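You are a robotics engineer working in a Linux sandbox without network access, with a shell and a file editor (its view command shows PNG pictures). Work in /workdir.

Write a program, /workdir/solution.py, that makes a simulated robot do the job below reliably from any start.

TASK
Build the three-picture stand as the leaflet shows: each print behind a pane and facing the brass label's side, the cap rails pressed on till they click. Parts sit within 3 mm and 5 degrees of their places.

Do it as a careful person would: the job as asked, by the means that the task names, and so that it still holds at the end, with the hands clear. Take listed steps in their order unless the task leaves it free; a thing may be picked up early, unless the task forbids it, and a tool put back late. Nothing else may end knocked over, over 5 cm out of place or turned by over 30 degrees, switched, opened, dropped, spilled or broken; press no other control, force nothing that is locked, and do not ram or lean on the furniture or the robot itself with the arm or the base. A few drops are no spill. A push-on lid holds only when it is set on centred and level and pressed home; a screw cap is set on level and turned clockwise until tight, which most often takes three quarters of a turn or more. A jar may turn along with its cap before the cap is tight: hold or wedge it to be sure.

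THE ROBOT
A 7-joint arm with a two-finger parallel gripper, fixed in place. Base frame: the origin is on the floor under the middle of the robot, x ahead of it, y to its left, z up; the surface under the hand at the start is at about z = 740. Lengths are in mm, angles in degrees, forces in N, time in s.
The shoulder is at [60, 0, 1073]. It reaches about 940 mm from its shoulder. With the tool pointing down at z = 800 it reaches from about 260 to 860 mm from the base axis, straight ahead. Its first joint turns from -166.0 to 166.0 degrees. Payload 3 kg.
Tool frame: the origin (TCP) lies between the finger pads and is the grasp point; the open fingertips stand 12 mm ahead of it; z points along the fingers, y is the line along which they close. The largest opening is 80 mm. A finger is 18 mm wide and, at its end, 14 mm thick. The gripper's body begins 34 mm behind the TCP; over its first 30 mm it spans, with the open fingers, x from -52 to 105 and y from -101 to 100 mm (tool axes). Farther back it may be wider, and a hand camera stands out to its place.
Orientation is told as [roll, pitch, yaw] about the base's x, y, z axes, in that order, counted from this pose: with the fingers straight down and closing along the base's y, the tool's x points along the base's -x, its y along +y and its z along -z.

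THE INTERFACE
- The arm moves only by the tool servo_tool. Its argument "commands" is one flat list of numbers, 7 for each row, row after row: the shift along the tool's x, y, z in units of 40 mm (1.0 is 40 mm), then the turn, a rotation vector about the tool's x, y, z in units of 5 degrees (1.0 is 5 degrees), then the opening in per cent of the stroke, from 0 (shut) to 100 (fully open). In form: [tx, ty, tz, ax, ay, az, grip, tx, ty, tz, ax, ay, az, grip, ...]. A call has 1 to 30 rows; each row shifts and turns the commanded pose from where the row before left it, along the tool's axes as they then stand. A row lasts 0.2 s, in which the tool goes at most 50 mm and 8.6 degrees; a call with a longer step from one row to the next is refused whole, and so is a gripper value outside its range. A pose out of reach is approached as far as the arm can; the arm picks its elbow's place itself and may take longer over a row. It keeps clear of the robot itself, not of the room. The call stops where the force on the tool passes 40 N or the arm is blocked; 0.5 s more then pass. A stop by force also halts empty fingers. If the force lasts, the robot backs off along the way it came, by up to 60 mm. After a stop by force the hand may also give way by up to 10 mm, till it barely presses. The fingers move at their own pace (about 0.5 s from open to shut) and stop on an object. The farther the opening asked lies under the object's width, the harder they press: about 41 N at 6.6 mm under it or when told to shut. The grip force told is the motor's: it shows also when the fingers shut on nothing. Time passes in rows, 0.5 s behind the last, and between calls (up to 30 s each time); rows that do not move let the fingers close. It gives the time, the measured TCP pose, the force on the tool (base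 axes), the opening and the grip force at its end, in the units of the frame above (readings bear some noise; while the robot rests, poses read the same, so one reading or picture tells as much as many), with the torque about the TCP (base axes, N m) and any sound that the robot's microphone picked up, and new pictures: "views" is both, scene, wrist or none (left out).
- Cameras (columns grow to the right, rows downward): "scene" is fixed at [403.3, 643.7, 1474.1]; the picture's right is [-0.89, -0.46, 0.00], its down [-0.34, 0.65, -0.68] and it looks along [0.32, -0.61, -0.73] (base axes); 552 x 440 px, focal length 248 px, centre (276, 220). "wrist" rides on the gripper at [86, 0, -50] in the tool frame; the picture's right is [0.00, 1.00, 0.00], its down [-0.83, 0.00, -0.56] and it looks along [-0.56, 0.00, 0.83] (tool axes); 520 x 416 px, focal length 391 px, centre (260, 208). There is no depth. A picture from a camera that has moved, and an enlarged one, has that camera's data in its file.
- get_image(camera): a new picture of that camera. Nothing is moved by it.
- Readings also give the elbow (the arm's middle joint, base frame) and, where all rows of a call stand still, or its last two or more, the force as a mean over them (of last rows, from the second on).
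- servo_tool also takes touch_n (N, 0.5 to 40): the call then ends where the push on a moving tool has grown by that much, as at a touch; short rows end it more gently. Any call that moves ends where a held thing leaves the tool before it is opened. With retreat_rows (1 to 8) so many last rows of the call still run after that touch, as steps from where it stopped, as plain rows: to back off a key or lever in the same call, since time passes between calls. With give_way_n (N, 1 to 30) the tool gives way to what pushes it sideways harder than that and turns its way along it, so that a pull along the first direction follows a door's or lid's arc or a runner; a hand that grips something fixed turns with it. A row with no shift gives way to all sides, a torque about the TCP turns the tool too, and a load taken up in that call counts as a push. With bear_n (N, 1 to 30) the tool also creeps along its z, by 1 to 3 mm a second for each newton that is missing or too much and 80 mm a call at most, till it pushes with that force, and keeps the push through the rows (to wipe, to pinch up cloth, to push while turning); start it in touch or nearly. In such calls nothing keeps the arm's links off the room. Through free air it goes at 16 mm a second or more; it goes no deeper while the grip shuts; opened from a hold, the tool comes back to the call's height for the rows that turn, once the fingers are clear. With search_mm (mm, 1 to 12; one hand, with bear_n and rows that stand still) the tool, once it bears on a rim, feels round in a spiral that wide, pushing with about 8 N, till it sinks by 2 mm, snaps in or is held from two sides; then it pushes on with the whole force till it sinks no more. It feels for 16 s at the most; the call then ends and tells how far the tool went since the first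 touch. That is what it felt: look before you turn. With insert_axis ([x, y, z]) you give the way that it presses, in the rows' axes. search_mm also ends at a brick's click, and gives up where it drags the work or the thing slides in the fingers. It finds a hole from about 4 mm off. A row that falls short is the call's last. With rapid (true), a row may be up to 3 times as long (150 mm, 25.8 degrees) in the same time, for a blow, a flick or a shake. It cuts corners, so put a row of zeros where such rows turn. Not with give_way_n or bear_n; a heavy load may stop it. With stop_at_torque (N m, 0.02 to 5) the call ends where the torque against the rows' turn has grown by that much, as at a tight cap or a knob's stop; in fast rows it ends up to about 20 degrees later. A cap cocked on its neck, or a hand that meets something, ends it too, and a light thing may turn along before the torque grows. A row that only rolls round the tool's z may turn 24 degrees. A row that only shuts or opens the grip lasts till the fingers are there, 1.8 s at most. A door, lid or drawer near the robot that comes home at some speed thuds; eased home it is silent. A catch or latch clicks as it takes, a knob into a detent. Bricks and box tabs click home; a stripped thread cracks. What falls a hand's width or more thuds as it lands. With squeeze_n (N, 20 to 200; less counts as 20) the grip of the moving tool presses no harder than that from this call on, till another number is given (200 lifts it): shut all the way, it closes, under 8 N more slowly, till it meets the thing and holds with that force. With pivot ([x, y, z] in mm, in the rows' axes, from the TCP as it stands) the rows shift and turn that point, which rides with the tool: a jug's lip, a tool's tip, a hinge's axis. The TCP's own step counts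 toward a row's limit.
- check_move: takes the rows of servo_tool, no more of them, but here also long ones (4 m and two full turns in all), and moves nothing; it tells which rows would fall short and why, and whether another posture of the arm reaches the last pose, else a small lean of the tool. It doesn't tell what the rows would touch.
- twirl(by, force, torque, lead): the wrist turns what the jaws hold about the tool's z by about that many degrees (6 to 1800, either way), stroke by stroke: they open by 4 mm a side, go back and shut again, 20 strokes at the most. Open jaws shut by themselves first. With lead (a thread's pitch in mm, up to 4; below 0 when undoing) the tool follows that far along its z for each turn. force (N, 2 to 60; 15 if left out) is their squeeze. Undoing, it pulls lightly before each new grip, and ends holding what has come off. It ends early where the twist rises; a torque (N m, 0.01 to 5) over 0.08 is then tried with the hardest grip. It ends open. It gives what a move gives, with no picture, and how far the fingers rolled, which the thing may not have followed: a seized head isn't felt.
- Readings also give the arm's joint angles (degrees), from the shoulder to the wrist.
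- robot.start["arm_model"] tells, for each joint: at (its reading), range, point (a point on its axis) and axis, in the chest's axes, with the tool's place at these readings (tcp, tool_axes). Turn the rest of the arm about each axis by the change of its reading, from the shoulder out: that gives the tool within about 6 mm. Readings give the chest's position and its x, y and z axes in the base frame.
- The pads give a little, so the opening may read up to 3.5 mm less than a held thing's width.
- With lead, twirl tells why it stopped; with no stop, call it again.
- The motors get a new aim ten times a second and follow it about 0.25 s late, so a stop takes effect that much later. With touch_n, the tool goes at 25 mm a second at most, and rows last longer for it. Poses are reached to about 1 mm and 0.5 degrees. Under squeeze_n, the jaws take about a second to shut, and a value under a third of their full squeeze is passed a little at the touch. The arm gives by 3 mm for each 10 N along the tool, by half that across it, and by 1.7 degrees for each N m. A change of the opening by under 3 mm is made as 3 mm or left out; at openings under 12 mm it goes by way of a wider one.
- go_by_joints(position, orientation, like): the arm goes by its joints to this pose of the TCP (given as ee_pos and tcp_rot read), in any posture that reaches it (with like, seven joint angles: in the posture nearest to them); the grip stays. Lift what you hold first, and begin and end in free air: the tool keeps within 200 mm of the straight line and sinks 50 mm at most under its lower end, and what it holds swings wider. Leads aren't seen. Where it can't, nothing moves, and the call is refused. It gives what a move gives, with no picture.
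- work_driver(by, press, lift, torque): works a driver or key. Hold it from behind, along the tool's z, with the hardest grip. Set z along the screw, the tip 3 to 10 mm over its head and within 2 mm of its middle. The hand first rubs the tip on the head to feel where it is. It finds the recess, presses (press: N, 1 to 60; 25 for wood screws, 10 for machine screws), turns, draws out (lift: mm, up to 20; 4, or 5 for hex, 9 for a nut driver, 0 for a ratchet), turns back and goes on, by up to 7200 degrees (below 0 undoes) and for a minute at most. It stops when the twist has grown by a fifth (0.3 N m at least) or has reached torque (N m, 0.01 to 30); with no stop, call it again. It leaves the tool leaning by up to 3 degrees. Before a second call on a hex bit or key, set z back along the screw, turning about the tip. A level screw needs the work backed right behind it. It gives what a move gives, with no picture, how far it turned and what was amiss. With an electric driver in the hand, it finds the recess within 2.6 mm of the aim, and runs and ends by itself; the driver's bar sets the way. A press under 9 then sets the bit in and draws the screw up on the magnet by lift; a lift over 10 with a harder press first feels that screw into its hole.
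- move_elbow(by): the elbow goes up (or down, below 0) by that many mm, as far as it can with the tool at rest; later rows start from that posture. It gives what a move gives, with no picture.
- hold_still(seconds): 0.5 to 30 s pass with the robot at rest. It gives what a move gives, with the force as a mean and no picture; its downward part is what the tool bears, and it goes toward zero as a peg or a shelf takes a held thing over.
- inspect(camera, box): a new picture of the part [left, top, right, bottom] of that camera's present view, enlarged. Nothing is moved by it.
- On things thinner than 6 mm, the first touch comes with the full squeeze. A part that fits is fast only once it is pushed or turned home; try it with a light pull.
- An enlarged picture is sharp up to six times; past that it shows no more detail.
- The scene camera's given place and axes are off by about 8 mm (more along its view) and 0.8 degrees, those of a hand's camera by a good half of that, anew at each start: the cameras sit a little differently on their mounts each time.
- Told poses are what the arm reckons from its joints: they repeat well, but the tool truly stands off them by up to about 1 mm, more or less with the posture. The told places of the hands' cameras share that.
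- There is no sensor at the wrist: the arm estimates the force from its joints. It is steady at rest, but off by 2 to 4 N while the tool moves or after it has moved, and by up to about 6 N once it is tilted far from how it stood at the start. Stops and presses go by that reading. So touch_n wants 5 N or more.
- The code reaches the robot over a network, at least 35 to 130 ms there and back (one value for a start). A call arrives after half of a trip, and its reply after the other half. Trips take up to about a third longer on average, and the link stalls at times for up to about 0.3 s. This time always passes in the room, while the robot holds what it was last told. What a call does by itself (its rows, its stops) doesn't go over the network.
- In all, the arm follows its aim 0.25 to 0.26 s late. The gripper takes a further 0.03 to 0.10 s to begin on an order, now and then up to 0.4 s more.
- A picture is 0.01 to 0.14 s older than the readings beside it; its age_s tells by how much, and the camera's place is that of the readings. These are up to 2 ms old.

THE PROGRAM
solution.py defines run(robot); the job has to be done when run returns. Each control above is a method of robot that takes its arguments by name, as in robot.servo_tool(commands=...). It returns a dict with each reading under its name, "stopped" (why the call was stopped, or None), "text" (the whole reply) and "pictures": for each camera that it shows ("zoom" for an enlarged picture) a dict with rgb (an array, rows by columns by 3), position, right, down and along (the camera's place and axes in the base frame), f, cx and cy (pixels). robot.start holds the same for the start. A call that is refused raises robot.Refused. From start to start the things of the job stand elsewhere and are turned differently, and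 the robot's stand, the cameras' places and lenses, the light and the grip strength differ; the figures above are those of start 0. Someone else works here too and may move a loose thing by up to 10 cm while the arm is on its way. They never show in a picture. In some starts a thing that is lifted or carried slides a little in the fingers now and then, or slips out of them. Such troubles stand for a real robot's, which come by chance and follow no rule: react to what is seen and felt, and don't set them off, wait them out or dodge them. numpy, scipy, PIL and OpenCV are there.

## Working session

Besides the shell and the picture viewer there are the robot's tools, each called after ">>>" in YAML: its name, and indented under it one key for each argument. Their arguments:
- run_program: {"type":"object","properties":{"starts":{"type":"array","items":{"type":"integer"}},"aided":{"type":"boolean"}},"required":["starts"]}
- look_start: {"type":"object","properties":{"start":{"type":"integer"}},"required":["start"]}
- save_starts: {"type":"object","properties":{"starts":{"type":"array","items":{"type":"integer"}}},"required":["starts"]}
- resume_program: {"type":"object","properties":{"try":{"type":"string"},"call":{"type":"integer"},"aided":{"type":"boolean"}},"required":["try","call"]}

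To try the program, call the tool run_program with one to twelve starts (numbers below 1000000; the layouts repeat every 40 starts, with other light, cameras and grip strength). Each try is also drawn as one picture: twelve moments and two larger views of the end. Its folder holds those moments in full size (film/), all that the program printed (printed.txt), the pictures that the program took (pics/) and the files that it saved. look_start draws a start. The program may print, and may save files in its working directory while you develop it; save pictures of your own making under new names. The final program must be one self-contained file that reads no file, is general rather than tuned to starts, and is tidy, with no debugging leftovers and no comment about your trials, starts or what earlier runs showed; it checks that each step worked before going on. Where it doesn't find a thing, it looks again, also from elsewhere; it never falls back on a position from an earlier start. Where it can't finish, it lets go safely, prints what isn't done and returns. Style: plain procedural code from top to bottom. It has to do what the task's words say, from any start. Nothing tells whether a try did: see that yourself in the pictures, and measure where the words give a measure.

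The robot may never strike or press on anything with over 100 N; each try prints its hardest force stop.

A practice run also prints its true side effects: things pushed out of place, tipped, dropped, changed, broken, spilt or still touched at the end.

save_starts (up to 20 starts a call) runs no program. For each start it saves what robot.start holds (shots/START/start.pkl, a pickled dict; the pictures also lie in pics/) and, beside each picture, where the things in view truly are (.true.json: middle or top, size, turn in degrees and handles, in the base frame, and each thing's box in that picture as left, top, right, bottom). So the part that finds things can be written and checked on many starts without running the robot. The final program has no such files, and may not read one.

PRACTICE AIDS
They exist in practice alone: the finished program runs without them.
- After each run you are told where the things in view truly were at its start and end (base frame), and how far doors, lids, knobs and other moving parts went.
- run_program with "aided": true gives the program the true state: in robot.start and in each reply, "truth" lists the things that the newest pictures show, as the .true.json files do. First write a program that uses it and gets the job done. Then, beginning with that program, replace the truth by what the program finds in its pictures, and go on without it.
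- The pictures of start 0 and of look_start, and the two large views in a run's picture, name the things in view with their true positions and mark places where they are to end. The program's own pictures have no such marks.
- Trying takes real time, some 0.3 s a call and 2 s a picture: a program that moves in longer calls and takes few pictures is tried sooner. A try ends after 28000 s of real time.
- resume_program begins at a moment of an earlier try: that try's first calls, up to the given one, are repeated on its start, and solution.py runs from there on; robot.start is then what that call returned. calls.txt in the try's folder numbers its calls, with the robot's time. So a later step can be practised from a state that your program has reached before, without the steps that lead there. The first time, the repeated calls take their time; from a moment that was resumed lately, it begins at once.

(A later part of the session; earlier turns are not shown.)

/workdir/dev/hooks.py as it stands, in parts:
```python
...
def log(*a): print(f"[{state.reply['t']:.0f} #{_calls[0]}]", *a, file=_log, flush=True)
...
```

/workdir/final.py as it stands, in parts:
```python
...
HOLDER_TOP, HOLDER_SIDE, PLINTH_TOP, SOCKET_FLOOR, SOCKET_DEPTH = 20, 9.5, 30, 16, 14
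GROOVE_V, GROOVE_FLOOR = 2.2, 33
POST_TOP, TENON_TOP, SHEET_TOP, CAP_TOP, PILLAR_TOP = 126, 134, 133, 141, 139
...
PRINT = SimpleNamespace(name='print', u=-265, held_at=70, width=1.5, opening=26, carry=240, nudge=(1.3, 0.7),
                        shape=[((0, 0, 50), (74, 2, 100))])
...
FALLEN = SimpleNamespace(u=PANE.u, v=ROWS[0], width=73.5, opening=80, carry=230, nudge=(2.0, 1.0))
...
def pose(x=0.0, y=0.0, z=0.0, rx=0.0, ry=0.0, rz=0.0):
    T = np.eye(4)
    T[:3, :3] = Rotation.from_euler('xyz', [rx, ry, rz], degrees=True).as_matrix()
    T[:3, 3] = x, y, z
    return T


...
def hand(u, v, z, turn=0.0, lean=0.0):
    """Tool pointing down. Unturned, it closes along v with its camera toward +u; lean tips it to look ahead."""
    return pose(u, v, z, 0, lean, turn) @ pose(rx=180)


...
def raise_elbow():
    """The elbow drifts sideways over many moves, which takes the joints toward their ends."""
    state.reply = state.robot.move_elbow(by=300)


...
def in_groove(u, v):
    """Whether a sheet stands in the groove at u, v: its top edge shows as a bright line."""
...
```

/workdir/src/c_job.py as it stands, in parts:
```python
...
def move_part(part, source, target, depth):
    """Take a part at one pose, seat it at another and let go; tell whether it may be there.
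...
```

```bash
cd /workdir && cat src/b_find.py
```

```text
# ---------------------------------------------------------------- the board and the plinth

def find_board():
    """Rough pose of the board in the base frame, from its blue felt in the scene picture."""
    pic = state.robot.get_image(camera='scene')['pictures']['scene']
    pic['pose'] = pose(*pic['position'])
    pic['pose'][:3, :3] = Rotation.from_matrix(np.array([pic['right'], pic['down'], pic['along']]).T).as_matrix()
    colour = logs(pic)
    blue = np.clip(colour[..., 2] - colour[..., 0], -0.4, 0.15)
    grid = np.arange(-1300, 1300, 5.0)

    def best_at(yaw):
        view = np.nan_to_num(plan(pic, blue, pose(z=FELT_Z, rz=yaw), grid, grid), nan=-0.15)
        long, short = cv2.blur(view, (165, 5)), cv2.blur(view, (5, 59))
        sides = [np.roll(long, 28 * k, 0) - np.roll(long, 34 * k, 0) for k in (-1, 1)]
        sides += [np.roll(short, 81 * k, 1) - np.roll(short, 87 * k, 1) for k in (-1, 1)]
        scores = (np.mean(sides, 0) + np.min(sides, 0)) / 2 + 0.3 * np.minimum(cv2.blur(view, (165, 59)), 0)
        i, j = peak(scores)
        return scores[i, j], yaw, grid[j], grid[i]

    rough = max(best_at(yaw) for yaw in range(0, 180, 3))[1]
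    _, yaw, x, y = max(best_at(yaw) for yaw in rough + np.arange(-2, 2.1, 0.5))
    return pose(rz=yaw) @ pose(x, y, FELT_Z, rz=0 if y > 0 else 180) @ pose(y=55)


def brassy(pic):
    colour = logs(pic)
    return colour[..., 1] - 0.7 * colour[..., 2]


def find_label(pic, reach):
    """The plinth's pose by its brass label, and how much the label stands out."""
    image = brassy(pic)
    us, vs = np.arange(-52.0 - reach, 53 + reach), np.arange(-15.0 - reach, 16 + reach)
    best = []
    for yaw in range(-4, 5):
        view = plan(pic, image, pose(0, -27, 31, rz=yaw), us, vs)
        view = np.nan_to_num(view, nan=np.median(image))
        label, both = (cv2.boxFilter(view, -1, size, normalize=False) for size in ((89, 15), (101, 27)))
        scores = (label / (89 * 15) - (both - label) / (101 * 27 - 89 * 15))[15:-15, 52:-52]
        i, j = peak(scores)
        best.append((scores[i, j], yaw, us[52 + j], vs[15 + i]))
    score, yaw, u, v = max(best)
    return pose(0, -27, rz=yaw) @ pose(u, v + 27), score


def trace_edge(image, a, b, bright, reach):
    """Two pixels on the straight edge near the line a-b whose bright side faces the pixel `bright`."""
    normal = np.array([a[1] - b[1], b[0] - a[0]]) / np.linalg.norm(b - a)
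    normal *= np.sign((bright - a) @ normal)
    along = np.linspace(0, 1, int(np.clip(np.linalg.norm(b - a), 6, 60)))
    across = np.arange(-reach - 3, reach + 3.01, 0.25)
    strip = sample(image, a + along[:, None, None] * (b - a) + across[:, None] * normal)
    inside = np.isfinite(strip).all(1)
    if inside.sum() < 5:
        return None
    along = along[inside]
    rise = 4 * ndimage.gaussian_filter1d(strip[inside], 3.0, axis=1, order=1, mode='nearest')
    w = np.linspace(-0.5, 0.5, len(along))
    rows, columns = np.arange(len(along))[:, None], np.arange(12, len(across) - 12)
    tilts = np.arange(-reach, reach + 0.01, 0.5)

    def slanted(middles, tilt):
        return np.clip(np.rint(middles + 4 * tilt * w[:, None]).astype(int), 0, len(across) - 1)

    scores = np.array([rise[rows, slanted(columns, tilt)].mean(0) for tilt in tilts])
    i, j = peak(scores)
    if scores[i, j] < 0.05:
        return None
    near = slanted(columns[j] + np.arange(-6, 7), tilts[i])
    crest = np.maximum(rise[rows, near] - 0.5 * rise[rows, near].max(1, keepdims=True), 0) + 1e-9
    offsets = (crest * across[near]).sum(1) / crest.sum(1)
    weights = strength = np.minimum(crest.max(1), np.median(crest.max(1)))
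    for _ in range(4):
        line = np.polyfit(w, offsets, 1, w=weights)
        weights = strength / (1 + ((offsets - np.polyval(line, w)) / 0.4) ** 2)
    ends = np.array([[-0.35], [0.35]])
    return a + np.interp(ends, w, along) * (b - a) + np.polyval(line, ends) * normal


def find_hole(pic, T):
    """The pixel in the middle of the pillar hole near the pose T."""
    grid = np.arange(-12, 12.01, 0.25)
    view = plan(pic, logs(pic).mean(2), T, grid, grid)
    if not np.isfinite(view).all():
        return None
    radius = np.hypot(*np.meshgrid(grid[20:-20], grid[20:-20]))
    rim, bore = (radius > 5) & (radius < 6.5), (radius > 2.5) & (radius < 4)
    scores = cv2.filter2D(view, -1, np.float32(rim / rim.sum() - bore / bore.sum()))[28:-28, 28:-28]
    if scores.max() < 0.4:
        return None
    i, j = ndimage.center_of_mass(np.maximum(scores - 0.9 * scores.max(), 0))
    return pixels(pic, at(T, [j / 4 - 5, i / 4 - 5, 0]))


def plinth_marks(pic, T, reach):
    """The label's edges and the pillar holes, each with the pixels where the picture shows it."""
    image, middle = brassy(pic), pixels(pic, at(T, [0, -27, 31]))
    edges = [(edge, trace_edge(image, *pixels(pic, at(T, edge)), middle, reach)) for edge in LABEL_EDGES]
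    holes = [([u, 0, PLINTH_TOP], find_hole(pic, T @ pose(u, 0, PLINTH_TOP))) for u in HOLES]
    return [[(mark, seen) for mark, seen in marks if seen is not None] for marks in (edges, holes)]


def mark_misses(pic, T, marks):
    """By how many mm the marks of a plinth at the pose T miss their pixels."""
    eye, misses = pic['pose'][:3, 3], [np.zeros(0)]
    for edge, seen in marks[0]:
        a, b = at(T, edge) - eye
        normal = np.cross(a, b) / np.linalg.norm(np.cross(a, b))
        misses.append(rays(pic, seen) @ normal * ((a + b) / 2 @ pic['pose'][:3, 2]))
    for hole, seen in marks[1]:
        ray, offset = rays(pic, seen), at(T, hole) - eye
        misses.append((ray * offset[2] / ray[2] - offset)[:2])
    return np.concatenate(misses)


def measure_plinth():
    """Find the plinth; views from several sides give both its pose and the wrist camera's true mount."""
    for u, distance in ((0, 380), (0, 300), (-80, 400), (80, 400)):
        travel(viewing(u, 0, 31, distance, -90))
        T, score = find_label(look(), 60)
        if score < 0.15:
            state.board = find_board()
            continue
        state.board = state.board @ T
        pics = []
        for view in ((0, 0, 31, 380, -90), (0, -15, 31, 230, -150), (0, -15, 31, 230, -90, -15),
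                     (0, -15, 31, 230, 35), (90, -10, 31, 230), (0, -15, 31, 300), (-90, -10, 31, 230),
                     (0, -15, 31, 230, 0, -25)):
            travel(viewing(*view))
            pics.append(look())
        marks = [plinth_marks(pic, find_label(pic, 25)[0], 4) for pic in pics]

        def fitted(x):
            return [dict(pic, pose=pic['pose'] @ pose(*x[:6])) for pic in pics], pose(*x[6:9], rz=x[9])

        def misses(x):
            moved, plinth = fitted(x)
            return np.concatenate([x[:3] / 30, x[3:6] / 3] + [mark_misses(p, plinth, m) for p, m in zip(moved, marks)])

        fit = least_squares(misses, np.zeros(10), loss='soft_l1', f_scale=0.3)
        moved, plinth = fitted(fit.x)
        marks = [plinth_marks(pic, plinth, 2.5) for pic in moved]
        fit = least_squares(misses, fit.x, loss='soft_l1', f_scale=0.3)
        if len(fit.fun) > 50 and np.percentile(abs(fit.fun), 80) < 0.6:
            state.mount = state.mount @ pose(*fit.x[:6])
            state.board = state.board @ fitted(fit.x)[1]
            return
    raise Unfinished('the plinth was not found')


# ---------------------------------------------------------------- finding the parts

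def area(T, x, y):
    """Points all over the rectangle that reaches x and y to either side of the pose T."""
    return at(T, [(a, b, 0) for a in np.linspace(-x, x, 13) for b in np.linspace(-y, y, 21)])


def overlap(points, T, x, y):
    return (abs(at(inv(T), points)[:, :2]) < (x, y)).all(1).any()


def blocked(points, caps):
    """Whether any of the points lies on the plinth, a holder or one of the cap rails."""
    return (any(overlap(points, pose(u, v), x, y) for u, v, x, y in FIXTURES) or
            any(overlap(points, T, 46, 9) for T in caps))


def off_felt(pic):
    """From 0 where the picture shows the board's felt to 1 where it shows something else."""
    colour = ndimage.gaussian_filter(logs(pic), (0.7, 0.7, 0))
    tones = np.dstack([colour[..., 2] - colour[..., 0], colour[..., 1]])
    board = plan(pic, tones, np.eye(4), np.arange(-420, 420, 3.0), np.arange(-210, 100, 3.0)).reshape(-1, 2)
    board = board[np.isfinite(board[:, 0])]
    blue, light = np.median(board[board[:, 0] >= np.median(board[:, 0])], 0)
    return np.clip(np.maximum((blue - tones[..., 0] - 0.3) / 0.2, (tones[..., 1] - light - 0.9) / 0.3), 0, 1)


def spot_caps(pic):
    """Rough poses of the cap rails that lie on the felt in the picture, the plainest first."""
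    image, grid = np.float32(off_felt(pic)), np.arange(-440, 440, 2.0)
    x, y = np.meshgrid(grid, grid)
    found = []
    for yaw in range(0, 180, 5):
        T = pose(z=10, rz=yaw)
        view = plan(pic, image, T, grid, grid)
        solid, bare = np.nan_to_num(view, nan=0), 1 - np.nan_to_num(view, nan=1)
        thirds = [np.roll(cv2.blur(solid, (15, 7)), 14 * k, 1) for k in (-1, 0, 1)]
        sides = [np.roll(cv2.blur(bare, (43, 3)), 11 * k, 0) for k in (-1, 1)]
        ends = [np.roll(cv2.blur(bare, (3, 7)), 29 * k, 1) for k in (-1, 1)]
        scores = np.min(thirds, 0) * (np.sum(sides, 0) + 0.5 * np.sum(ends, 0)) / 3
        u, v, _ = np.moveaxis(at(T, np.stack([x, y, 0 * x], -1)), -1, 0)
        scores *= (abs(u) < 400) & (v > -215) & (v < 105)
        tops = (scores > 0.55) & (scores == ndimage.maximum_filter(scores, 15))
        found += [(score, yaw, *place) for score, *place in zip(scores[tops], u[tops], v[tops])]
    caps = []
    for _, yaw, u, v in sorted(found, reverse=True):
        if not blocked([[u, v, 0]], []) and all(np.hypot(u - T[0, 3], v - T[1, 3]) > 30 for T in caps):
            caps.append(pose(u, v, rz=(yaw + 135) % 180 - 135))
    return caps


def match_cap(pic, T, reach):
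    return match_edges(pic, T, edges_seen(pic, T, CAP.shape, outline=True), (reach, 6, 6))


def find_caps(near):
    """Poses of the cap rails in the first view that shows any, those nearest to u = near first."""
    raise_elbow()
    views = [(u, -145, 15, 330) for u in sorted((-130, 0, 130), key=lambda u: abs(u - near))]
    for view in views + [(u, -100, 15, 380, -90) for u in (0, -220, 220)]:
        travel(viewing(*view))
        pic = look()
        caps = [T for T, score in (match_cap(pic, T, 8) for T in spot_caps(pic)) if score > 0.47]
        if caps:
            return sorted(caps, key=lambda T: abs(T[0, 3] - near))
    raise Unfinished('no cap rail was found')


def find_in_holder(part, u, v):
    """The true u of the part that stands in the holder at u, v, and the picture that shows it."""
    raise_elbow()
    for view in ((250, -90, 10), (290, -70, 15), (290, -110, 20)):
        travel(viewing(u, v, 60, *view))
        pic = look([[u + x, v, z] for x in (-70, 70) for z in (HOLDER_TOP, 115)])
        edges = edges_seen(pic, pose(u, v), part.shape)
        T, score = match_edges(pic, pose(u, v), edges, (6 if part is PILLAR else 30, 4.5, 1.5), HOLDER_TOP + 2)
        if score > 0.3:
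            return T[0, 3], pic
    raise Missing(f'no {part.name} was found in its holder')


def flower(pic, T):
    """The colour of the flower on the print at the pose T, None if it shows none, and whether it is upright."""
    heights = np.arange(24.0, 97)
    face = plan(pic, logs(pic), T @ pose(y=-1, rx=90), np.arange(-34.0, 35), heights)
    light = np.nan_to_num(face.sum(2))
    red, green, blue = np.moveaxis(face - np.median(face[light >= np.percentile(light, 60)], 0), 2, 0)
    petals = dict(red=red - green > 0.5,
                  blue=(blue - red > 0.4) & (blue >= green),
                  yellow=(red - blue > 0.6) & (abs(red - green) < 0.45) & (red > green))
    colour = max(petals, key=lambda name: petals[name].mean())
    shares = petals[colour].mean(1)
    return colour if shares.mean() > 0.04 else None, shares @ (heights - 52) > 0


def in_groove(u, v):
    """Whether a sheet stands in the groove at u, v: its top edge shows as a bright line."""
    for distance, lean in ((200, -10), (250, 10)):
        travel(viewing(u, 0, 110, distance, -90, lean))
        pic = look([[u + x, 0, SHEET_TOP] for x in (-55, 55)])
        top = plan(pic, logs(pic), pose(u, v, SHEET_TOP), np.arange(-25.0, 26), np.linspace(-3, 3, 25))
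        across = np.median(top, 1)
        if (across[9:16].max(0) - np.maximum(across[:6].min(0), across[19:].min(0))).max() > 0.12:
            return True
    return False


def mint_lines(pic):
    """How plainly each pixel lies on a thin mint line, from 0 to 1."""
    colour = ndimage.gaussian_filter(logs(pic), (0.7, 0.7, 0))
    tone, green = colour @ [-0.65, 1, -0.1], colour[..., 1] - colour[..., 0]
    lines = np.clip((tone - ndimage.grey_opening(tone, 7) - 0.035) / 0.09, 0, 1)
    return np.float32(lines * np.clip((green - np.percentile(green, 90) + 0.25) / 0.15, 0, 1))


def paper_lines(pic):
    """How plainly each pixel lies on the border of something as pale as paper, from 0 to 1."""
    blue = logs(pic)[..., 2]
    pale = ndimage.maximum_filter(ndimage.gaussian_filter(blue, 0.7), 5) - np.percentile(blue, 60)
    border = ndimage.gaussian_gradient_magnitude(blue, 0.8)
    return np.float32(np.clip(border / 0.15 - 0.2, 0, 1) * np.clip(pale / 0.2 - 1, 0, 1))


def fit_sheet(sheet, pics):
    """The pose of a lying or leaning sheet's foot, and how well its rim shows in the pictures, from 0 to 1.

    Random poses whose rim meets a line's pixel are sifted and scattered, ever more finely.
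    """
    random, count = np.random.default_rng(0), 30000
    images = [paper_lines(pic) if sheet is PRINT else mint_lines(pic) for pic in pics]
    rim = SHEET_RIM if sheet is PRINT else 0.98 * SHEET_RIM
    odds = np.float64(images[0]).ravel() ** 4 + 1e-9
    spots = np.unravel_index(random.choice(odds.size, count, p=odds / odds.sum()), images[0].shape)
    lines = rays(pics[0], np.transpose(spots[::-1]))
    eye = pics[0]['pose'][:3, 3]
    turns = Rotation.from_euler('xyz', random.normal((90, 0, 0), (22, 18, 500), (count, 3)), degrees=True)
    places = eye + lines * (random.uniform(0, 50, (count, 1)) - eye[2]) / lines[:, 2:]
    places -= turns.apply(random.choice(rim, count))
    for spread in np.geomspace(6, 0.15, 24):
        rims = places[:, None] + rim @ turns.inv().as_matrix()
        blur = max(0.8, 0.8 * spread)
        seen = [sample(np.minimum(ndimage.gaussian_filter(image, blur) * blur / 0.8, 1), pixels(pic, rims))
                for pic, image in zip(pics, images)]
        sides = np.nan_to_num(seen).reshape(len(pics), -1, 3, 10).mean(3)
        scores = np.sqrt(sides).mean((0, 2)) ** 2 * (abs(rims[..., 1:] - (-115, 25)) < (245, 42)).all((1, 2))
        best = np.repeat(np.argsort(-scores)[:300], 30)
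        steps = random.normal(0, spread, (len(best), 6)) * np.tile(np.linspace(0, 1, 30), 300)[:, None]
        places, turns = places[best] + steps[:, :3], turns[best] * Rotation.from_rotvec(steps[:, 3:], degrees=True)
    T = pose(*places[0], *turns[0].as_euler('xyz', degrees=True))
    T = T @ pose(rz=180 * (T[2, 1] > 0)) @ pose(0, 0.8, -50)
    if sheet is PRINT:
        # A print that lies on its face has most likely toppled toward the robot.
        colour, upright = flower(pics[0], T)
        if not (upright if colour else T[1, 2] < 0):
            T = T @ pose(z=100, ry=180)
    return T, scores.max()


def view_sheet(sheet, u, v, z, distance):
    pics = []
    for turn in (-90, -140, -40):
        travel(viewing(u, v, z, distance, turn))
        pics.append(look())
    return fit_sheet(sheet, pics)


def find_fallen(sheet):
    """The pose of a fallen sheet's foot; its y points away from the face that is up."""
    for u, v in ((-300, -50), (-120, -100), (-320, -170), (-220, 50), (80, -100)):
        raise_elbow()
        T, score = view_sheet(sheet, u, v, 15, 350)
        if score > 0.2:
            T, score = view_sheet(sheet, *at(T, [0, 0, 50]), 250)
            if score > 0.5:
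                return T
    raise Unfinished(f'the fallen {sheet.name} was not found')
```

```bash
cd /workdir && cat src/c_job.py
```

```text
# ---------------------------------------------------------------- handling

def take(part, G):
    """Come along the fingers to the pose G, grip and lift a little; tell whether the part is held."""
    before = G @ pose(z=-45)
    state.grip = part.opening / 0.8
    if not travel(before):
        return False
    settle(before)
    if go(G, step=5, touch_n=8) or part is FALLEN and (tool() - G)[2, 3] < 2:
        settle(aimed())
        if abs(grip(0) - part.width) < 1.2 and go(pose(z=25) @ G, step=10) and holding():
            return True
    grip(part.opening)
    go(before)
    return False


def lower(part, G, start):
    """Lower the held part from `start` above the pose G; give the height above G at which it stops."""
    above = pose(z=start) @ G
    if go(pose(z=(above - aimed())[2, 3]) @ aimed(), above, step=20):
        settle(above)
    return feel_down(pose(z=-3) @ G, 13 if part is FALLEN else 7) - 3


def press_home():
    """Press down; tell whether it clicked."""
    go(pose(z=-20) @ aimed(), step=2, touch_n=30)
    return state.clicked


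def seat(part, G, depth, across):
    """Carry the held part to the pose G, where it is `depth` inside its place; tell whether it may be in.

    If need be the place is felt for, by up to three steps along it and `across` steps to either side.
    A part that slips out of the fingers right over its place can fall into it, which is left to be checked.
    """
    state.clicked = False
    if not (travel(pose(z=depth + 45) @ G, part.carry) and holding()):
        return not holding() and np.hypot(*(tool() - G)[:2, 3]) < 10
    inside, must_click = np.clip(depth / 2, 4, 25), part is CAP and depth > 0
    left = lower(part, G, depth + 45)
    if not holding() or left < inside and (not must_click or press_home()):
        return True
    # A part that has slid in the fingers stops early too; the height of the rim tells by how much.
    rim = max(depth, left, lower(part, pose(y=np.copysign(5, G[1, 3])) @ G, max(left, depth) + 20))
    steps = [(i, j) for i, j in product(range(-3, 4), range(-across, across + 1)) if np.hypot(i / 3, j / across) < 1.15]
    for nudge in sorted(np.multiply(steps, part.nudge), key=np.linalg.norm):
        left = lower(part, pose(*nudge) @ G, rim + 4)
        if not holding() or left < rim - depth + inside and (not must_click or press_home()):
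            return True
    return False


def let_go(part):
    """Open and draw back. A pillar's collar can hang on a pad, so the fingers leave a pillar sideways."""
    grip(part.opening)
    if part is PILLAR:
        go(pose(np.copysign(22, aimed()[0, 3])) @ aimed(), step=8)
    go(aimed() @ pose(z=-45))


def move_part(part, source, target, depth):
    """Take a part at one pose, seat it at another and let go; tell whether it may be there.

    A part that doesn't go in is put back, to be taken afresh.
    """
    if not take(part, source):
        return False
    if seat(part, target, depth, 2):
        let_go(part)
        return True
    if holding():
        if not seat(part, source, 0 if part is CAP else SOCKET_DEPTH, 5) and holding():
            raise Unfinished(f'the {part.name} goes neither into its place nor back')
        let_go(part)
    return False


def stands(part, u, top):
    """Feel with shut fingertips whether a part stands in its place; press a cap rail that hasn't clicked yet."""
    G = hand(u, 0, top + FINGERTIP, yaw_of(aimed()))
    travel(pose(z=35) @ G)
    grip(0)
    if holding():
        raise Unfinished(f'the {part.name} stayed in the fingers')
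    height = feel_down(pose(z=-5.5) @ G, 12) - 5.5
    loose = part is CAP and height > -3 and not (state.clicked or press_home())
    go(pose(z=25) @ G)
    if loose or height > 3:
        raise Unfinished(f'the {part.name} has not gone home')
    return height > -3


# ---------------------------------------------------------------- the steps

def stand_frame(v, slot):
    """The frame is held across its left post, so that its weight can't turn it in the fingers."""
    for _ in range(TRIES):
        u, _ = find_in_holder(FRAME, FRAME.u, v)
        source, target = hand(u - 39.5, v, FRAME.held_at, -90), hand(slot - 39.5, 0, FRAME.held_at + SOCKET_FLOOR, -90)
        if move_part(FRAME, source, target, SOCKET_DEPTH) and stands(FRAME, slot + 39.5, TENON_TOP):
            return
    raise Unfinished('the frame could not be brought into its slot')


def leaning_grip(sheet, u, v):
    """Shift, height and lean of a grip that reaches a far sheet with the gripper's body clear.

    It is deep enough and as near the sheet's middle as can be, so that the sheet hangs straight.
    """
    grips = []
    for shift, lean in product((0, 9, 18, 27), range(10, 56 if sheet is PANE else 31, 5)):
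        sin, cos = np.sin(np.radians(lean)), np.cos(np.radians(lean))
        z = max(sheet.held_at + 1, 100 - (31 - (37 - shift) * sin) / cos, HOLDER_TOP + 5.5 + 105 * sin - 34 * cos)
        if z < 93:
            grips.append((max(stretch(hand(u + shift, v, z, 0, lean)), LONGEST_STRETCH), max(z, 84), shift, z, lean))
    return min(grips)[2:]


def bring_nearer(sheet, u, v):
    """Move a sheet that only a leaning hand reaches to the nearest holder of its column."""
    shift, z, lean = leaning_grip(sheet, u, v)
    source, target = hand(u + shift, v, z, 0, lean), hand(sheet.u + shift, ROWS[0], z, 0, lean)
    if not take(sheet, source):
        return False
    go(pose(0, -10, 170 - z) @ source)
    if not (holding() and go(pose(z=170 - z) @ target) and seat(sheet, target, HOLDER_TOP, 5)):
        if holding():
            raise Unfinished(f'the {sheet.name} does not go into the near holder')
        return False
    # A sheet that has swung round in the fingers stands on a corner, and needs room to fall back on its edge.
    if holding() and tool()[2, 3] > z + 12:
        go(pose(-1.3 * shift, 0, 2) @ aimed(), step=6, touch_n=10)
    let_go(sheet)
    return True


def slide_in_sheet(sheet, column, v, slot):
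    """A print goes down its colour's rear groove, a pane is let go in the front groove just over it; give the slot."""
    for _ in range(TRIES + 1):
        u, pic = find_in_holder(sheet, column, v)
        if sheet is PRINT:
            colour, upright = flower(pic, pose(u, v))
            if not (colour and upright):
                continue
            slot = SLOTS[PRINT_COLOURS.index(colour)]
        if stretch(hand(u, v, 130)) > LONGEST_STRETCH - 3:
            v = ROWS[0] if bring_nearer(sheet, u, v) else v
            continue
        target = (hand(slot, GROOVE_V, GROOVE_FLOOR + sheet.held_at) if sheet is PRINT else
                  hand(slot, -GROOVE_V, SHEET_TOP + FINGERTIP + 6))
        depth = POST_TOP + sheet.held_at - target[2, 3]
        if move_part(sheet, hand(u, v, sheet.held_at), target, depth) and in_groove(*target[:2, 3]):
            return slot
    raise Missing(f'the {sheet.name} could not be brought from its holder into its groove')


def room_for(G, opening, floor):
    """Whether the gripper at the pose G is above the floor and clear of the holders, their panes and the stand."""
    fingers = [area(G @ pose(0, side * (opening / 2 + 8), FINGERTIP - back), 9, 8)
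               for side in (-1, 1) for back in range(0, 25, 6)]
    points = np.vstack([*fingers, area(G @ pose(z=-31), 34, 102), area(G @ pose(27, 0, -31), 81, 31)])
    height = points[:, 2]
    return not (height.min() < floor or blocked(points[height < HOLDER_TOP + 1], []) or
                any(overlap(points[height < 110], pose(PANE.u, v), 50, 25) for v in state.panes_left) or
                overlap(points[height < PLINTH_TOP + 1], np.eye(4), 186, 44) or
                overlap(points[height < CAP_TOP + 10], np.eye(4), 155, 17) or
                G[2, 2] > -0.85 or abs(yaw_of(G)) > 140 or stretch(pose(z=30) @ G) > LONGEST_STRETCH)


def edge_grip(length, bite, side, lean):
    """A grip on a sheet's side edges, with the tool's pose from the sheet's foot.

    It is `length` from the foot, reaches `bite` past the sheet and leans toward its top. The side is 1 if the
    hand's camera is toward the foot, else -1. A good grip is firm and high enough to stand the sheet up.
    """
    held = hand(0, 0, length, -90 * side, (90 - lean) * side) @ pose(z=bite + 1 - FINGERTIP)
    good = 70 < length < 90 and bite > 3 and lean > -20
    cost = abs(length - 80) / 8 + abs(lean - 30 * good) / 10 - 2 * bite - side - 5 * good
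    return SimpleNamespace(length=length, side=side, lean=lean, held=held, good=good, cost=cost)


def best_edge_grip(T, ruled_out):
    """The best grip on the fallen sheet at the pose T that has room, is in reach and is not ruled out, or None."""
    floor = min(0, at(T @ pose(z=50), SHEET_RIM)[:, 2].min() - 1) - 1.5
    ways = [edge_grip(*way) for way in product(range(8, 95, 2), (6, 3, 0), (1, -1), range(-20, 41, 10))]
    for way in sorted(ways, key=lambda way: way.cost):
        G = T @ way.held
        if (way.side, way.lean) not in ruled_out and room_for(G, FALLEN.opening, floor):
            ruled_out.add((way.side, way.lean))
            if in_reach(G @ pose(z=-45), G):
                return way
    return None


def push_sheet(T):
    """Push a fallen sheet that can't be gripped up onto what it rests on, by the lowest edge within reach."""
    middle = at(T, [0, 0, 50])
    edges = sorted(at(T, [(-37, 0, 50), (37, 0, 50), (0, 0, 0), (0, 0, 100)]), key=lambda edge: edge[2])
    for edge, turn in product(edges, (0, 180)):
        line = pose(*edge[:2], rz=np.degrees(np.arctan2(*(middle - edge)[1::-1])))
        start, end = (hand(*at(line, [x, 0, FINGERTIP]), yaw_of(line) + turn) for x in (-16, 13))
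        if room_for(start, 0, -1) and room_for(end, 0, -1):
            state.grip = 0
            travel(pose(z=35) @ start)
            if feel_down(pose(z=-12) @ start) < 15:
                go(pose(*(end - start)[:3, 3]) @ aimed(), step=4, touch_n=15)
            return go(pose(z=45) @ aimed())
    raise Unfinished('the fingers find no room beside the fallen sheet')


def turn_back():
    """Bring the wrist and the elbow to the middle of their ranges, so that the next turn has room."""
    travel(hand(-300, -110, FALLEN.carry), FALLEN.carry)
    raise_elbow()


def into_holder(held):
    """Stand a fallen sheet in the holder, with the tool at the pose `held` from its foot; tell whether it may be in."""
    G = pose(FALLEN.u, FALLEN.v) @ held
    inside = holding() and in_reach(G) and seat(FALLEN, G, HOLDER_TOP, 5)
    if holding() and not inside:
        raise Unfinished('the fallen sheet does not go into the holder')
    let_go(FALLEN)
    turn_back()
    return inside


def stand_up(way):
    """Turn the held sheet upright and stand it in the holder; tell whether it may be in.

    The hand tips as far as it can. For the rest, the sheet turns in the fingers with its foot against the holder.
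    """
    foot, tilt = pose(FALLEN.u, FALLEN.v + HOLDER_SIDE + 1, HOLDER_TOP / 2), way.lean - 52
    arc = [at(foot @ pose(rx=tilt * part), [0, 0, way.length]) for part in np.linspace(1, 0, 8)]
    swing = [pose(*point - arc[0]) @ foot @ pose(rx=tilt) @ way.held for point in arc]
    if not travel(pose(0, 6, 30) @ swing[0], FALLEN.carry):
        return False
    go(pose(y=6) @ swing[0], *swing, step=4, touch_n=20)
    go(pose(y=20) @ aimed(), step=10)
    # Off the holder, the pads spring back a little.
    return into_holder(inv(foot @ pose(y=-3.3, rx=-3)) @ swing[-1])


def lay_down(way):
    """Lay the held sheet across the two near holders, where there is room for a good grip."""
    middle = pose((PRINT.u + PANE.u) / 2, ROWS[0], HOLDER_TOP + 3, -90, 0, 90 * way.side)
    G = middle @ pose(z=-50) @ way.held
    travel(pose(z=25) @ G)
    feel_down(G)
    let_go(FALLEN)
    turn_back()


def face_print():
    """Turn the print that was stood up round if it shows its back; give its pose and whether it is upright."""
    for _ in range(TRIES):
        u, pic = find_in_holder(PRINT, FALLEN.u, FALLEN.v)
        T, held = pose(u, FALLEN.v), hand(0, 0, PRINT.held_at, -90)
        colour, upright = flower(pic, T)
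        if colour:
            return T, upright
        if take(FALLEN, T @ held):
            turn_back()
            into_holder(pose(rz=180) @ held)
    raise Unfinished('the print could not be turned to show its flower')


def recover(sheet):
    """Stand a fallen sheet in the holder.

    After a poor grip, or if it is a print and comes to stand on its head, it is laid down and taken afresh.
    """
    ruled_out = set()
    for _ in range(2 * TRIES):
        T = find_fallen(sheet)
        way = best_edge_grip(T, ruled_out)
        if way is None:
            push_sheet(T)
        elif not take(FALLEN, T @ way.held):
            turn_back()
            continue
        ruled_out = set()
        turn_back()
        if holding() and way.good and stand_up(way):
            T, upright = face_print() if sheet is PRINT else (T, True)
            if upright:
                return
            way = edge_grip(70, 6, 1, 40)
            take(FALLEN, T @ way.held)
            turn_back()
        if holding():
            lay_down(way)
    raise Unfinished(f'the fallen {sheet.name} could not be picked up')


def slide_in_sheets():
    """First the prints, then a pane for each. A sheet that has fallen waits till the others are out of the way."""
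    waiting, fallen, state.panes_left = [(PRINT, PRINT.u, v, None) for v in ROWS], [], list(ROWS)
    for _ in range(2 * len(SLOTS) + TRIES):
        queue = waiting or fallen
        sheet, column, v, slot = queue.pop(0)
        try:
            if queue is fallen:
                recover(sheet)
            slot = slide_in_sheet(sheet, column, v, slot)
            if sheet is PRINT:
                waiting.append((PANE, PANE.u, state.panes_left.pop(0), slot))
        except Missing:
            fallen.append((sheet, FALLEN.u, FALLEN.v, slot))
        if not (waiting or fallen):
            return
    raise Unfinished('the sheets could not be brought into their grooves')


def cap_grip(T):
    return hand(T[0, 3], T[1, 3], CAP.held_at, (yaw_of(T) + 135) % 180 - 135)


def hand_fits(G, caps):
    """Whether the gripper at the pose G stays clear of the frames, and its fingers of all that lies around."""
    body = np.vstack([area(G, 33, 102), area(G @ pose(27), 80, 30)])
    return not (overlap(body, np.eye(4), 155, 14) or blocked(area(G, 11, CAP.opening / 2 + 16), caps))


def pushes(T, goal):
    """Ways to push a cap rail toward a goal, the best first: where the fingertips start and where they end."""
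    du, dv, _ = goal - T[:3, 3]
    for turn, along in product((0, 15, -15, 30, -30), (0, 20, -20, 35, -35)):
        line = pose(*at(T, [along, 0, 0]), rz=np.degrees(np.arctan2(dv, du)) + turn)
        for start in at(line, [[-back, 0, 0] for back in range(0, 120, 2)]):
            if not overlap(area(pose(*start), 18, 13), T, 46, 9):
                yield start, at(line, [30, 0, 0])
                break
    # Where the fingers don't fit behind it, it is slid along to the plinth's end.
    for side in np.copysign(1, T[0, 3]) * np.array([1, -1]):
        u, v, _ = at(T, [-66 * side, 0, 0])
        yield [u, min(v, -56), 0], [120 * side, min(v, -56), 0]


def push_clear(T, caps):
    """Push a cap rail that the hand can't take toward a free spot of the felt, with shut fingertips."""
    def room(spot):
        return min([110] + [np.linalg.norm(spot - C[:3, 3]) for C in caps]) - 0.3 * np.linalg.norm(spot - T[:3, 3])

    state.grip = 0
    for tips in pushes(T, max(([u, -165, 0] for u in range(-140, 141, 20)), key=room)):
        start, end = (hand(u, v, 4.5, -90, 12) @ pose(z=-FINGERTIP) for u, v, _ in tips)
        if not blocked(area(pose(*tips[0]), 16, 11), [T, *caps]) and travel(pose(z=35) @ start):
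            settle(pose(z=35) @ start)
            down = feel_down(start) < 4
            if down:
                go(end, step=5, touch_n=12)
            go(pose(z=35) @ aimed())
            if down:
                return
    raise Unfinished('the fingers find no room beside the cap rail')


def close_frame(slot):
    for _ in range(2 * TRIES):
        T, *others = find_caps(1.25 * slot)
        if not hand_fits(cap_grip(T), others):
            push_clear(T, others)
            continue
        state.grip = CAP.opening / 0.8
        travel(pose(z=45) @ cap_grip(T))
        near, score = match_cap(look(), T, 15)
        if score < 0.42 or np.linalg.norm((near - T)[:2, 3]) > 8:
            continue
        target = hand(slot, 0, POST_TOP + CAP.held_at)
        if move_part(CAP, cap_grip(near), target, TENON_TOP - POST_TOP) and stands(CAP, slot, CAP_TOP):
            return
    raise Unfinished('the cap rail could not be brought onto its frame')


def right_pillar(hole):
    """A pillar can stay leaning in its hole; the fingers centre its knob from two sides to stand it up."""
    G = hand(hole, 0, PILLAR_TOP - 4, -33)
    state.grip = 42 / 0.8
    travel(pose(z=30) @ G)
    settle(pose(z=30) @ G)
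    if feel_down(G) < 3:
        for turn in (-33, 33, -33):
            go(hand(hole, 0, PILLAR_TOP - 4, turn))
            grip(17)
            grip(PILLAR.opening)
    go(pose(z=30) @ aimed())


def stand_pillar(v, hole):
    """The pillar is let go with its pin part way in, so that the gripper's body stays above the cap rails."""
    depth = 8.5
    for _ in range(TRIES):
        u, _ = find_in_holder(PILLAR, PILLAR.u, v)
        target = hand(hole, 0, PLINTH_TOP - depth + PILLAR.held_at)
        if move_part(PILLAR, hand(u, v, PILLAR.held_at), target, depth) and stands(PILLAR, hole, PILLAR_TOP):
            return right_pillar(hole)
    raise Unfinished('the pillar could not be brought into its hole')


def withdraw():
    """Put down what is still in the fingers and lift the hand clear."""
    if holding():
        travel(hand(0, -150, 255, yaw_of(aimed())), 255)
        feel_down(hand(0, -150, FINGERTIP + 2, yaw_of(aimed())))
        grip(min(state.reply['gripper_width'] + 20, 80))
    travel(hand(0, -150, 255, -45))


def run(robot):
    state.robot, state.reply, state.grip, state.clicked = robot, robot.start, 100, False
    state.board, state.mount = np.eye(4), pose(86, 0, -50, -34.15, 0, 90)
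    state.aim = tool()
    to_do = ['frames', 'prints and panes', 'cap rails', 'pillars']
    try:
        state.board = find_board()
        measure_plinth()
        for v, slot in zip(ROWS, SLOTS[::-1]):
            stand_frame(v, slot)
        to_do.remove('frames')
        slide_in_sheets()
        to_do.remove('prints and panes')
        for slot in SLOTS:
            close_frame(slot)
        to_do.remove('cap rails')
        for v, hole in zip(PILLAR_ROWS, HOLES):
            stand_pillar(v, hole)
        print('The stand is built.')
    except (Unfinished, robot.Refused) as trouble:
        print(f'Stopped: {trouble}. Not done: {", ".join(to_do)}.')
    withdraw()
```

```bash
cd /workdir && ls dev && cat dev/hooks.py && echo ------- && cat dev/ncyc.py && ls runs | tail -15
```

```text
base.py
board.py
cal.py
cal122.py
cal125.py
cal84.py
calx.py
caps.py
chk.py
core.py
cyc.py
drop.py
e1.py
e2.py
e3.py
e4.py
e5.py
fallen.py
foot.py
foot2.py
fp.py
fp2.py
grips.py
grips2.py
hooks.py
inj.py
inj2.py
mint.py
mkcal.py
mkres.py
mktab.py
mont.py
ncyc.py
nud.py
off.py
pcyc.py
pdata.py
planview.py
put.py
reach.py
rec.py
remeas.py
res.py
show.py
tab.py
topdata.py
truth.py
vis.py
x.py
y.py
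z.py


# ======== dev hooks
import pickle, time
np.set_printoptions(suppress=True, linewidth=200, precision=1)
_log = open('log.txt', 'w'); _n = [0]; _truth = [None]; _tag = ['']; _notes = []; _calls = [0]; _joints = []
def numbers(T): return np.r_[T[:3, 3], Rotation.from_matrix(T[:3, :3]).as_euler('xyz', degrees=True)]
def log(*a): print(f"[{state.reply['t']:.0f} #{_calls[0]}]", *a, file=_log, flush=True)
def _fmt(x):
    if isinstance(x, np.ndarray) and x.shape == (4, 4): return str(numbers(x @ pose(rx=180) if x[2, 2] < 0 else x))
    if isinstance(x, SimpleNamespace): return getattr(x, 'name', 'fallen')
    if isinstance(x, dict): return 'pic'
    if isinstance(x, np.ndarray) and x.size > 8: return 'arr'
    if isinstance(x, (tuple, list)): return '(' + ', '.join(map(_fmt, x)) + ')'
    if isinstance(x, (float, np.floating)): return f'{x:.2f}'
    return str(x)
def _things():
    T = _truth[0]['things'] if isinstance(_truth[0], dict) else _truth[0]
    return [(t['name'], np.r_[at(inv(state.board), t['centre']), (t['yaw']-yaw_of(state.board)+135) % 180-135, t.get('tilt', 0)]) for t in T or [] if 'centre' in t and 'yaw' in t]
class _Robot:
    def __init__(s, r): s.r = r; s.start = r.start; s.Refused = r.Refused
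    def __getattr__(s, name):
        def call(**kw):
            r = getattr(s.r, name)(**kw); _calls[0] += 1
            if 'joint angles' in r: _joints.append(np.r_[r['t'], r['joint angles']])
            if r.get('pictures'): _truth[0] = r.get('truth')
            if name == 'servo_tool':
                extra = [l[:90] for l in r['text'].split('\n') if not l.startswith(('t:', 'ee_pos', 'tcp_rot', 'wrist_force', 'moment', 'gripper_w', 'finger_f', 'joint', 'elbow', 'chest', 'mean force', 'stops so far'))]
                extra = [e for e in extra if 'as much as was asked' not in e]
                if extra:
                    log('      !!', extra)
                    if not all('snap' in e for e in extra): _notes.append(f"t{r['t']:.0f} {_tag[0]} {[e[:60] for e in extra]}")
                    if 'left the tool' in r['text']:
                        state.reply = r; _notes.append(f"   LOST at {_fmt(tool())}")
            return r
        return call
_look = look
def look(around=None):
    pic = _look(around); _n[0] += 1
    if DUMP: pickle.dump(dict(pic=pic, mount=state.mount, board=state.board, tool=tool(), truth=_truth[0]), open(f'd{_n[0]:03d}_{_tag[0]}.pkl', 'wb'))
    return pic
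def _wrap(name):
    f = globals()[name]
    def g(*a, **k):
        if name in ('measure_plinth', 'stand_frame', 'slide_in_sheet', 'close_frame', 'stand_pillar'): _tag[0] = name.split('_')[-1]; log('>>', name, *map(_fmt, a))
        r = f(*a, **k)
        more = ''
        if name in ('take', 'lower', 'grip', 'feel_down', 'press_home', 'push_clear'): more = f"tool {_fmt(tool())} F {state.board[:3, :3].T @ state.reply['wrist_force']} w {state.reply['gripper_width']}"
        if name == 'match_edges' and _truth[0]:
            n, t = min(_things(), key=lambda t: np.linalg.norm(t[1][:2] - r[0][:2, 3])); more = f'd{_n[0]:03d} truth {n} {t}'
        if name == 'measure_plinth': more = f'{_fmt(state.board)} mount {_fmt(inv(pose(86, 0, -50, -34.15, 0, 90)) @ state.mount)}'
        if name == 'match_edges': a = a[1:2]
        if name != 'feel_down' or a[1:]: log('  ', name, *map(_fmt, a), '->', _fmt(r), more)
        if name in ('take', 'seat', 'bring_nearer', 'press_home') and not r or name == 'push_clear' or name == 'lower' and r > 3: _notes.append(f"t{state.reply['t']:.0f} {_tag[0]} {name} {_fmt(r)}")
        return r
    globals()[name] = g
for _name in 'feel_down measure_plinth stand_frame slide_in_sheet close_frame stand_pillar take lower seat match_edges flower stands in_groove press_home push_clear bring_nearer'.split(): _wrap(_name)
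_run = run
def run(robot):
    _run(_Robot(robot))
    J = np.array(_joints); np.save('joints.npy', J); print('J', J[:, 1:].min(0).round().astype(int), J[:, 1:].max(0).round().astype(int))
    if _notes: print(*_notes[:14], sep='\n')
DUMP = True
_find_board = find_board
def find_board():
    B = _find_board()
    if LEAFLET and _calls[0] < 3:
        pic = dict(state.robot.start['pictures']['scene']); pic['pose'] = pose(*pic['position'])
        pic['pose'][:3, :3] = np.array([pic['right'], pic['down'], pic['along']]).T
        p = pixels(pic, at(B, [(u, v, z) for u in (-220, 220) for v in (140, 330) for z in (0, 200)]))
        lo, hi = np.clip(p.min(0), 0, [500, 400]), np.clip(p.max(0), 40, [552, 440])
        z = state.robot.inspect(camera='scene', box=[int(x) for x in (*lo, *hi)])['pictures']['zoom']
        cv2.imwrite('leaflet.png', np.asarray(z['rgb'])[..., ::-1])
    return B
LEAFLET = False
-------

def carry_and_drop(G, rng, last=3):
    here = aimed(); up = pose(z=240 - here[2, 3]) @ here; goal = pose(z=240 - G[2, 3]) @ G
    rows = []
    for A, B in ((here, up), (up, goal)):
        shift = at(inv(A), B[:3, 3]); n = int(np.ceil(np.linalg.norm(shift) / 40)); rows += [np.r_[shift / 40 / n, 0, 0, 0]] * n
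    k = int(rng.integers(4, max(6, min(10, len(rows) - last))))
    state.reply = state.robot.servo_tool(commands=[float(x) for i, r in enumerate(rows[:k + 3]) for x in (*r, 0 if i < k else 12)], views='none')
    state.aim = state.board @ tool(); state.grip = 12
    return k
_rng = []; _seat0 = seat; _count = [0]; _line = []
def rng():
    if not _rng: _rng.append(np.random.default_rng(int(state.board[0, 3] * 100) + SEED)); _rng.append(_rng[0].integers(1, 4))
    return _rng[0]
def seat(part, G, depth, across):
    if part is PANE and abs(G[0, 3]) < 150:
        _count[0] += 1; rng()
        if _count[0] == _rng[1]:
            _line.append(f'drop{carry_and_drop(G, rng())}'); return False
    return _seat0(part, G, depth, across)
def say(name, text):
    f = globals()[name]
    def g(*a, **k):
        r = f(*a, **k); t = text(a, r)
        if t: _line.append(t); log('  ##', t)
        return r
    globals()[name] = g
say('find_fallen', lambda a, r: f'at{at(r, [0, 0, 50]).round().astype(int)}{r[:3, 2].round(1)}')
say('best_edge_grip', lambda a, r: f'g({r.length},{r.lean},{r.side},{"G" if r.good else "p"})' if r else 'NOGRIP')
say('take', lambda a, r: a[0] is FALLEN and f"take{int(r)}/{state.reply['gripper_width']}")
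say('stand_up', lambda a, r: f'up{int(r)}')
say('lay_down', lambda a, r: 'laid')
say('face_print', lambda a, r: f'faced{int(r[1])}')
say('into_holder', lambda a, r: abs(yaw_of(a[0]) - 90) < 1 and abs(a[0][2, 2]) > .999 and f'round{int(r)}')
say('in_reach', lambda a, r: not r and 'far')
say('push_sheet', lambda a, r: 'pushed')
def flush(word):
    print(word, ' '.join(_line), '|', *[n[:60] for n in _notes if 'thud' not in n and ' lower ' not in n and 'would meet' not in n and 'take False' not in n and 'out of reach' not in n][:3], 'oor', sum('out of reach' in n for n in _notes), 'nudges', sum(' lower ' in n for n in _notes)); _line.clear(); _notes.clear()
_rec = recover
def recover(sheet):
    try:
        _notes.clear(); _rec(sheet); flush('OK')
        for k in range(CYCLES):
            u, _ = find_in_holder(PANE, -375, ROWS[0]); take(PANE, hand(u, ROWS[0], 70))
            w = rng().choice([-165, -165, -55]); turn = 0
            go(hand(-375, -165, 140), hand(-375, w, 140), hand(-375, w, 95))
            _line.append(f'drop{carry_and_drop(hand(rng().choice(SLOTS), 2.2, 103, turn), rng())}')
            travel(hand(-250, -130, 240, -90))
            try: find_in_holder(PANE, -375, w)
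            except Missing: _notes.clear(); _rec(sheet); flush('OK')
            else:
                flush('IN HOLDER')
                if w != -165: move_part(PANE, hand(find_in_holder(PANE, -375, w)[0], w, 70), hand(-375, -165, 70), 20)
    except Unfinished:
        flush('FAIL'); raise
_close = close_frame
def close_frame(slot):
    if ENOUGH: raise Unfinished('enough')
    _close(slot)
CYCLES = 2; SEED = 2; ENOUGH = True
115_start200
115_start201
115_start202
115_start203
115_start206
115_start210
115_start216
115_start218
116_start200
116_start201
116_start202
116_start206
116_start210
116_start216
116_start218
```

```bash
cd /workdir && cp -r src src_v7b && python3 - <<'E'
p='src/c_job.py'; s=open(p).read()
old='''        depth = POST_TOP + sheet.held_at - target[2, 3]
        if move_part(sheet, hand(u, v, sheet.held_at), target, depth) and in_groove(*target[:2, 3]):
            return slot
'''
new='''        source, depth = hand(u, v, sheet.held_at), POST_TOP + sheet.held_at - target[2, 3]
        if move_part(sheet, source, target, depth):
            if in_groove(*target[:2, 3]):
                return slot
            # A print that has gone down the pane's groove is put back, to be taken afresh.
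            if sheet is PRINT and in_groove(slot, -GROOVE_V):
                move_part(sheet, pose(y=-2 * GROOVE_V) @ target, source, HOLDER_TOP)
'''
assert old in s; s=s.replace(old,new)
old='''    G = pose(FALLEN.u, FALLEN.v) @ held
    inside ='''
new='''    raise_elbow()
    G = pose(FALLEN.u, FALLEN.v) @ held
    inside ='''
assert old in s; s=s.replace(old,new)
open(p,'w').write(s)
E
cat > dev/wrong.py <<'E'

_seat0 = seat; _count = [0]
def seat(part, G, depth, across):
    if part is PRINT and abs(G[0, 3]) < 150 and G[1, 3] > 0:
        _count[0] += 1
        if _count[0] in (1, 3, 5):
            log('FORCED front groove')
            return _seat0(part, pose(y=-2 * GROOVE_V) @ G, depth, across)
    return _seat0(part, G, depth, across)
E
./build.sh dev/wrong.py; grep -n "seat\|lower\|in_groove" runs/116_start210/log.txt | sed -n 1,60p | cut -c1-200
```

```text
1066 final.py
7:[54 #41]    lower frame [ 62.5   0.  106.   -0.    0.  -90. ] 59 -> -0.05 tool [ 62.2  -0.5 106.   -0.    0.  -90.1] F [-1.4  0.6 -0.2] w 12.7
8:[54 #41]    seat frame [ 62.5   0.  106.   -0.    0.  -90. ] 14 2 -> True 
16:[84 #59]    lower frame [-39.5   0.  106.   -0.    0.  -90. ] 59 -> -0.55 tool [-39.6  -0.2 105.5  -0.   -0.1 -90. ] F [-0.4 -0.4  0.2] w 12.7
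17:[84 #59]    seat frame [-39.5   0.  106.   -0.    0.  -90. ] 14 2 -> True 
25:[114 #78]    lower frame [-141.5    0.   106.    -0.     0.   -90. ] 59 -> 5.75 tool [-141.8   -0.6  111.8    0.1    0.   -90. ] F [-0.1 -0.4  1.4] w 12.7
26:[114 #78]    seat frame [-141.5    0.   106.    -0.     0.   -90. ] 14 2 -> True 
31:[127 #88]    match_edges [-265. -165.    0.    0.    0.    0.] -> ([-264.5 -163.3    0.     0.     0.    -0.2], 0.69) d013 truth blue flower print [-264.3 -164.    49.     0.1    2. ]
32:[127 #88]    flower pic [-264.5 -165.     0.     0.     0.     0. ] -> (blue, True) 
35:[139 #94]    seat print [  0.    2.2 103.   -0.    0.    0. ] 93.00 2 -> False 
40:[154 #108]    match_edges [-265.  -55.    0.    0.    0.    0.] -> ([-264.6  -53.6    0.     0.     0.     0. ], 0.66) d017 truth red flower print [-264.6  -55.2   49.     0.1    2. ]
41:[154 #108]    flower pic [-264.6  -55.     0.     0.     0.     0. ] -> (red, True) 
44:[171 #116]    lower print [-102.     2.2  103.    -0.     0.     0. ] 138.00 -> 93.25 tool [-102.2    2.7  196.3    0.1    0.1   -0.1] F [-2.  -2.4  0.4] w 1.4
46:[174 #118]    lower print [-102.     7.2  103.    -0.     0.     0. ] 113.25 -> 93.25 tool [-102.9    7.9  196.3    0.1    0.    -0.1] F [ 0.1 -0.1  0.5] w 1.4
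48:[177 #121]    lower print [-102.     2.2  103.    -0.     0.     0. ] 97.25 -> 92.55 tool [-102.8    2.4  195.6    0.1    0.    -0.1] F [-2.5  1.4 -1.2] w 1.4
50:[185 #124]    lower print [-102.     1.5  103.    -0.     0.     0. ] 97.25 -> 0.45 tool [-102.4    0.4  103.5   -0.5    0.     0.1] F [-0.6 -2.5  2.1] w 1.7
51:[185 #124]    seat print [-102.     2.2  103.    -0.     0.     0. ] 93.00 2 -> True 
52:[194 #132]    in_groove -102.00 2.20 -> False 
53:[198 #136]    match_edges [-265.  -55.    0.    0.    0.    0.] -> ([-245.6  -55.     0.     0.     0.    -2.9], 0.14) d020 truth yellow flower print [-264.9   55.2   49.     0.1    2. ]
54:[201 #139]    match_edges [-265.  -55.    0.    0.    0.    0.] -> ([-255.1  -55.7    0.     0.     0.    -1.2], 0.15) d021 truth yellow flower print [-264.9   55.2   49.     0.1    2. ]
57:[208 #146]    match_edges [-265.   55.    0.    0.    0.    0.] -> ([-265.3   56.4    0.     0.     0.    -0.3], 0.62) d023 truth yellow flower print [-264.9   55.2   49.     0.1    2. ]
58:[208 #146]    flower pic [-265.3   55.     0.     0.     0.     0. ] -> (yellow, True) 
61:[231 #155]    lower print [102.    2.2 103.   -0.    0.    0. ] 138.00 -> 0.35 tool [101.5   3.1 103.4   0.2  -0.1   0. ] F [0.3 0.  0.7] w 1.4
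62:[231 #155]    seat print [102.    2.2 103.   -0.    0.    0. ] 93.00 2 -> True 
63:[238 #160]    in_groove 102.00 2.20 -> True 
69:[270 #180]    lower pane [102.   -2.2 151.   -0.    0.    0. ] 90.00 -> -3.25 tool [101.6  -1.9 147.8  -0.2  -0.3  -0.1] F [-0.1 -1.4 -0.1] w 1.4
70:[270 #180]    seat pane [102.   -2.2 151.   -0.    0.    0. ] 45.00 2 -> True 
71:[277 #185]    in_groove 102.00 -2.20 -> True 
73:[291 #195]    flower pic [-144.8   38.3   35.    72.3  -40.4 -141.5] -> (blue, True) 
74:[304 #204]    flower pic [-114.1    7.7   60.7   52.8   -7.2 -178.8] -> (blue, False) 
75:[318 #214]    flower pic [-119.3   -0.6   71.2   46.9   -0.  -179.9] -> (blue, False) 
76:[332 #223]    flower pic [-182.1  -50.8   30.7   88.8   53.9  -90.3] -> (blue, True) 
```

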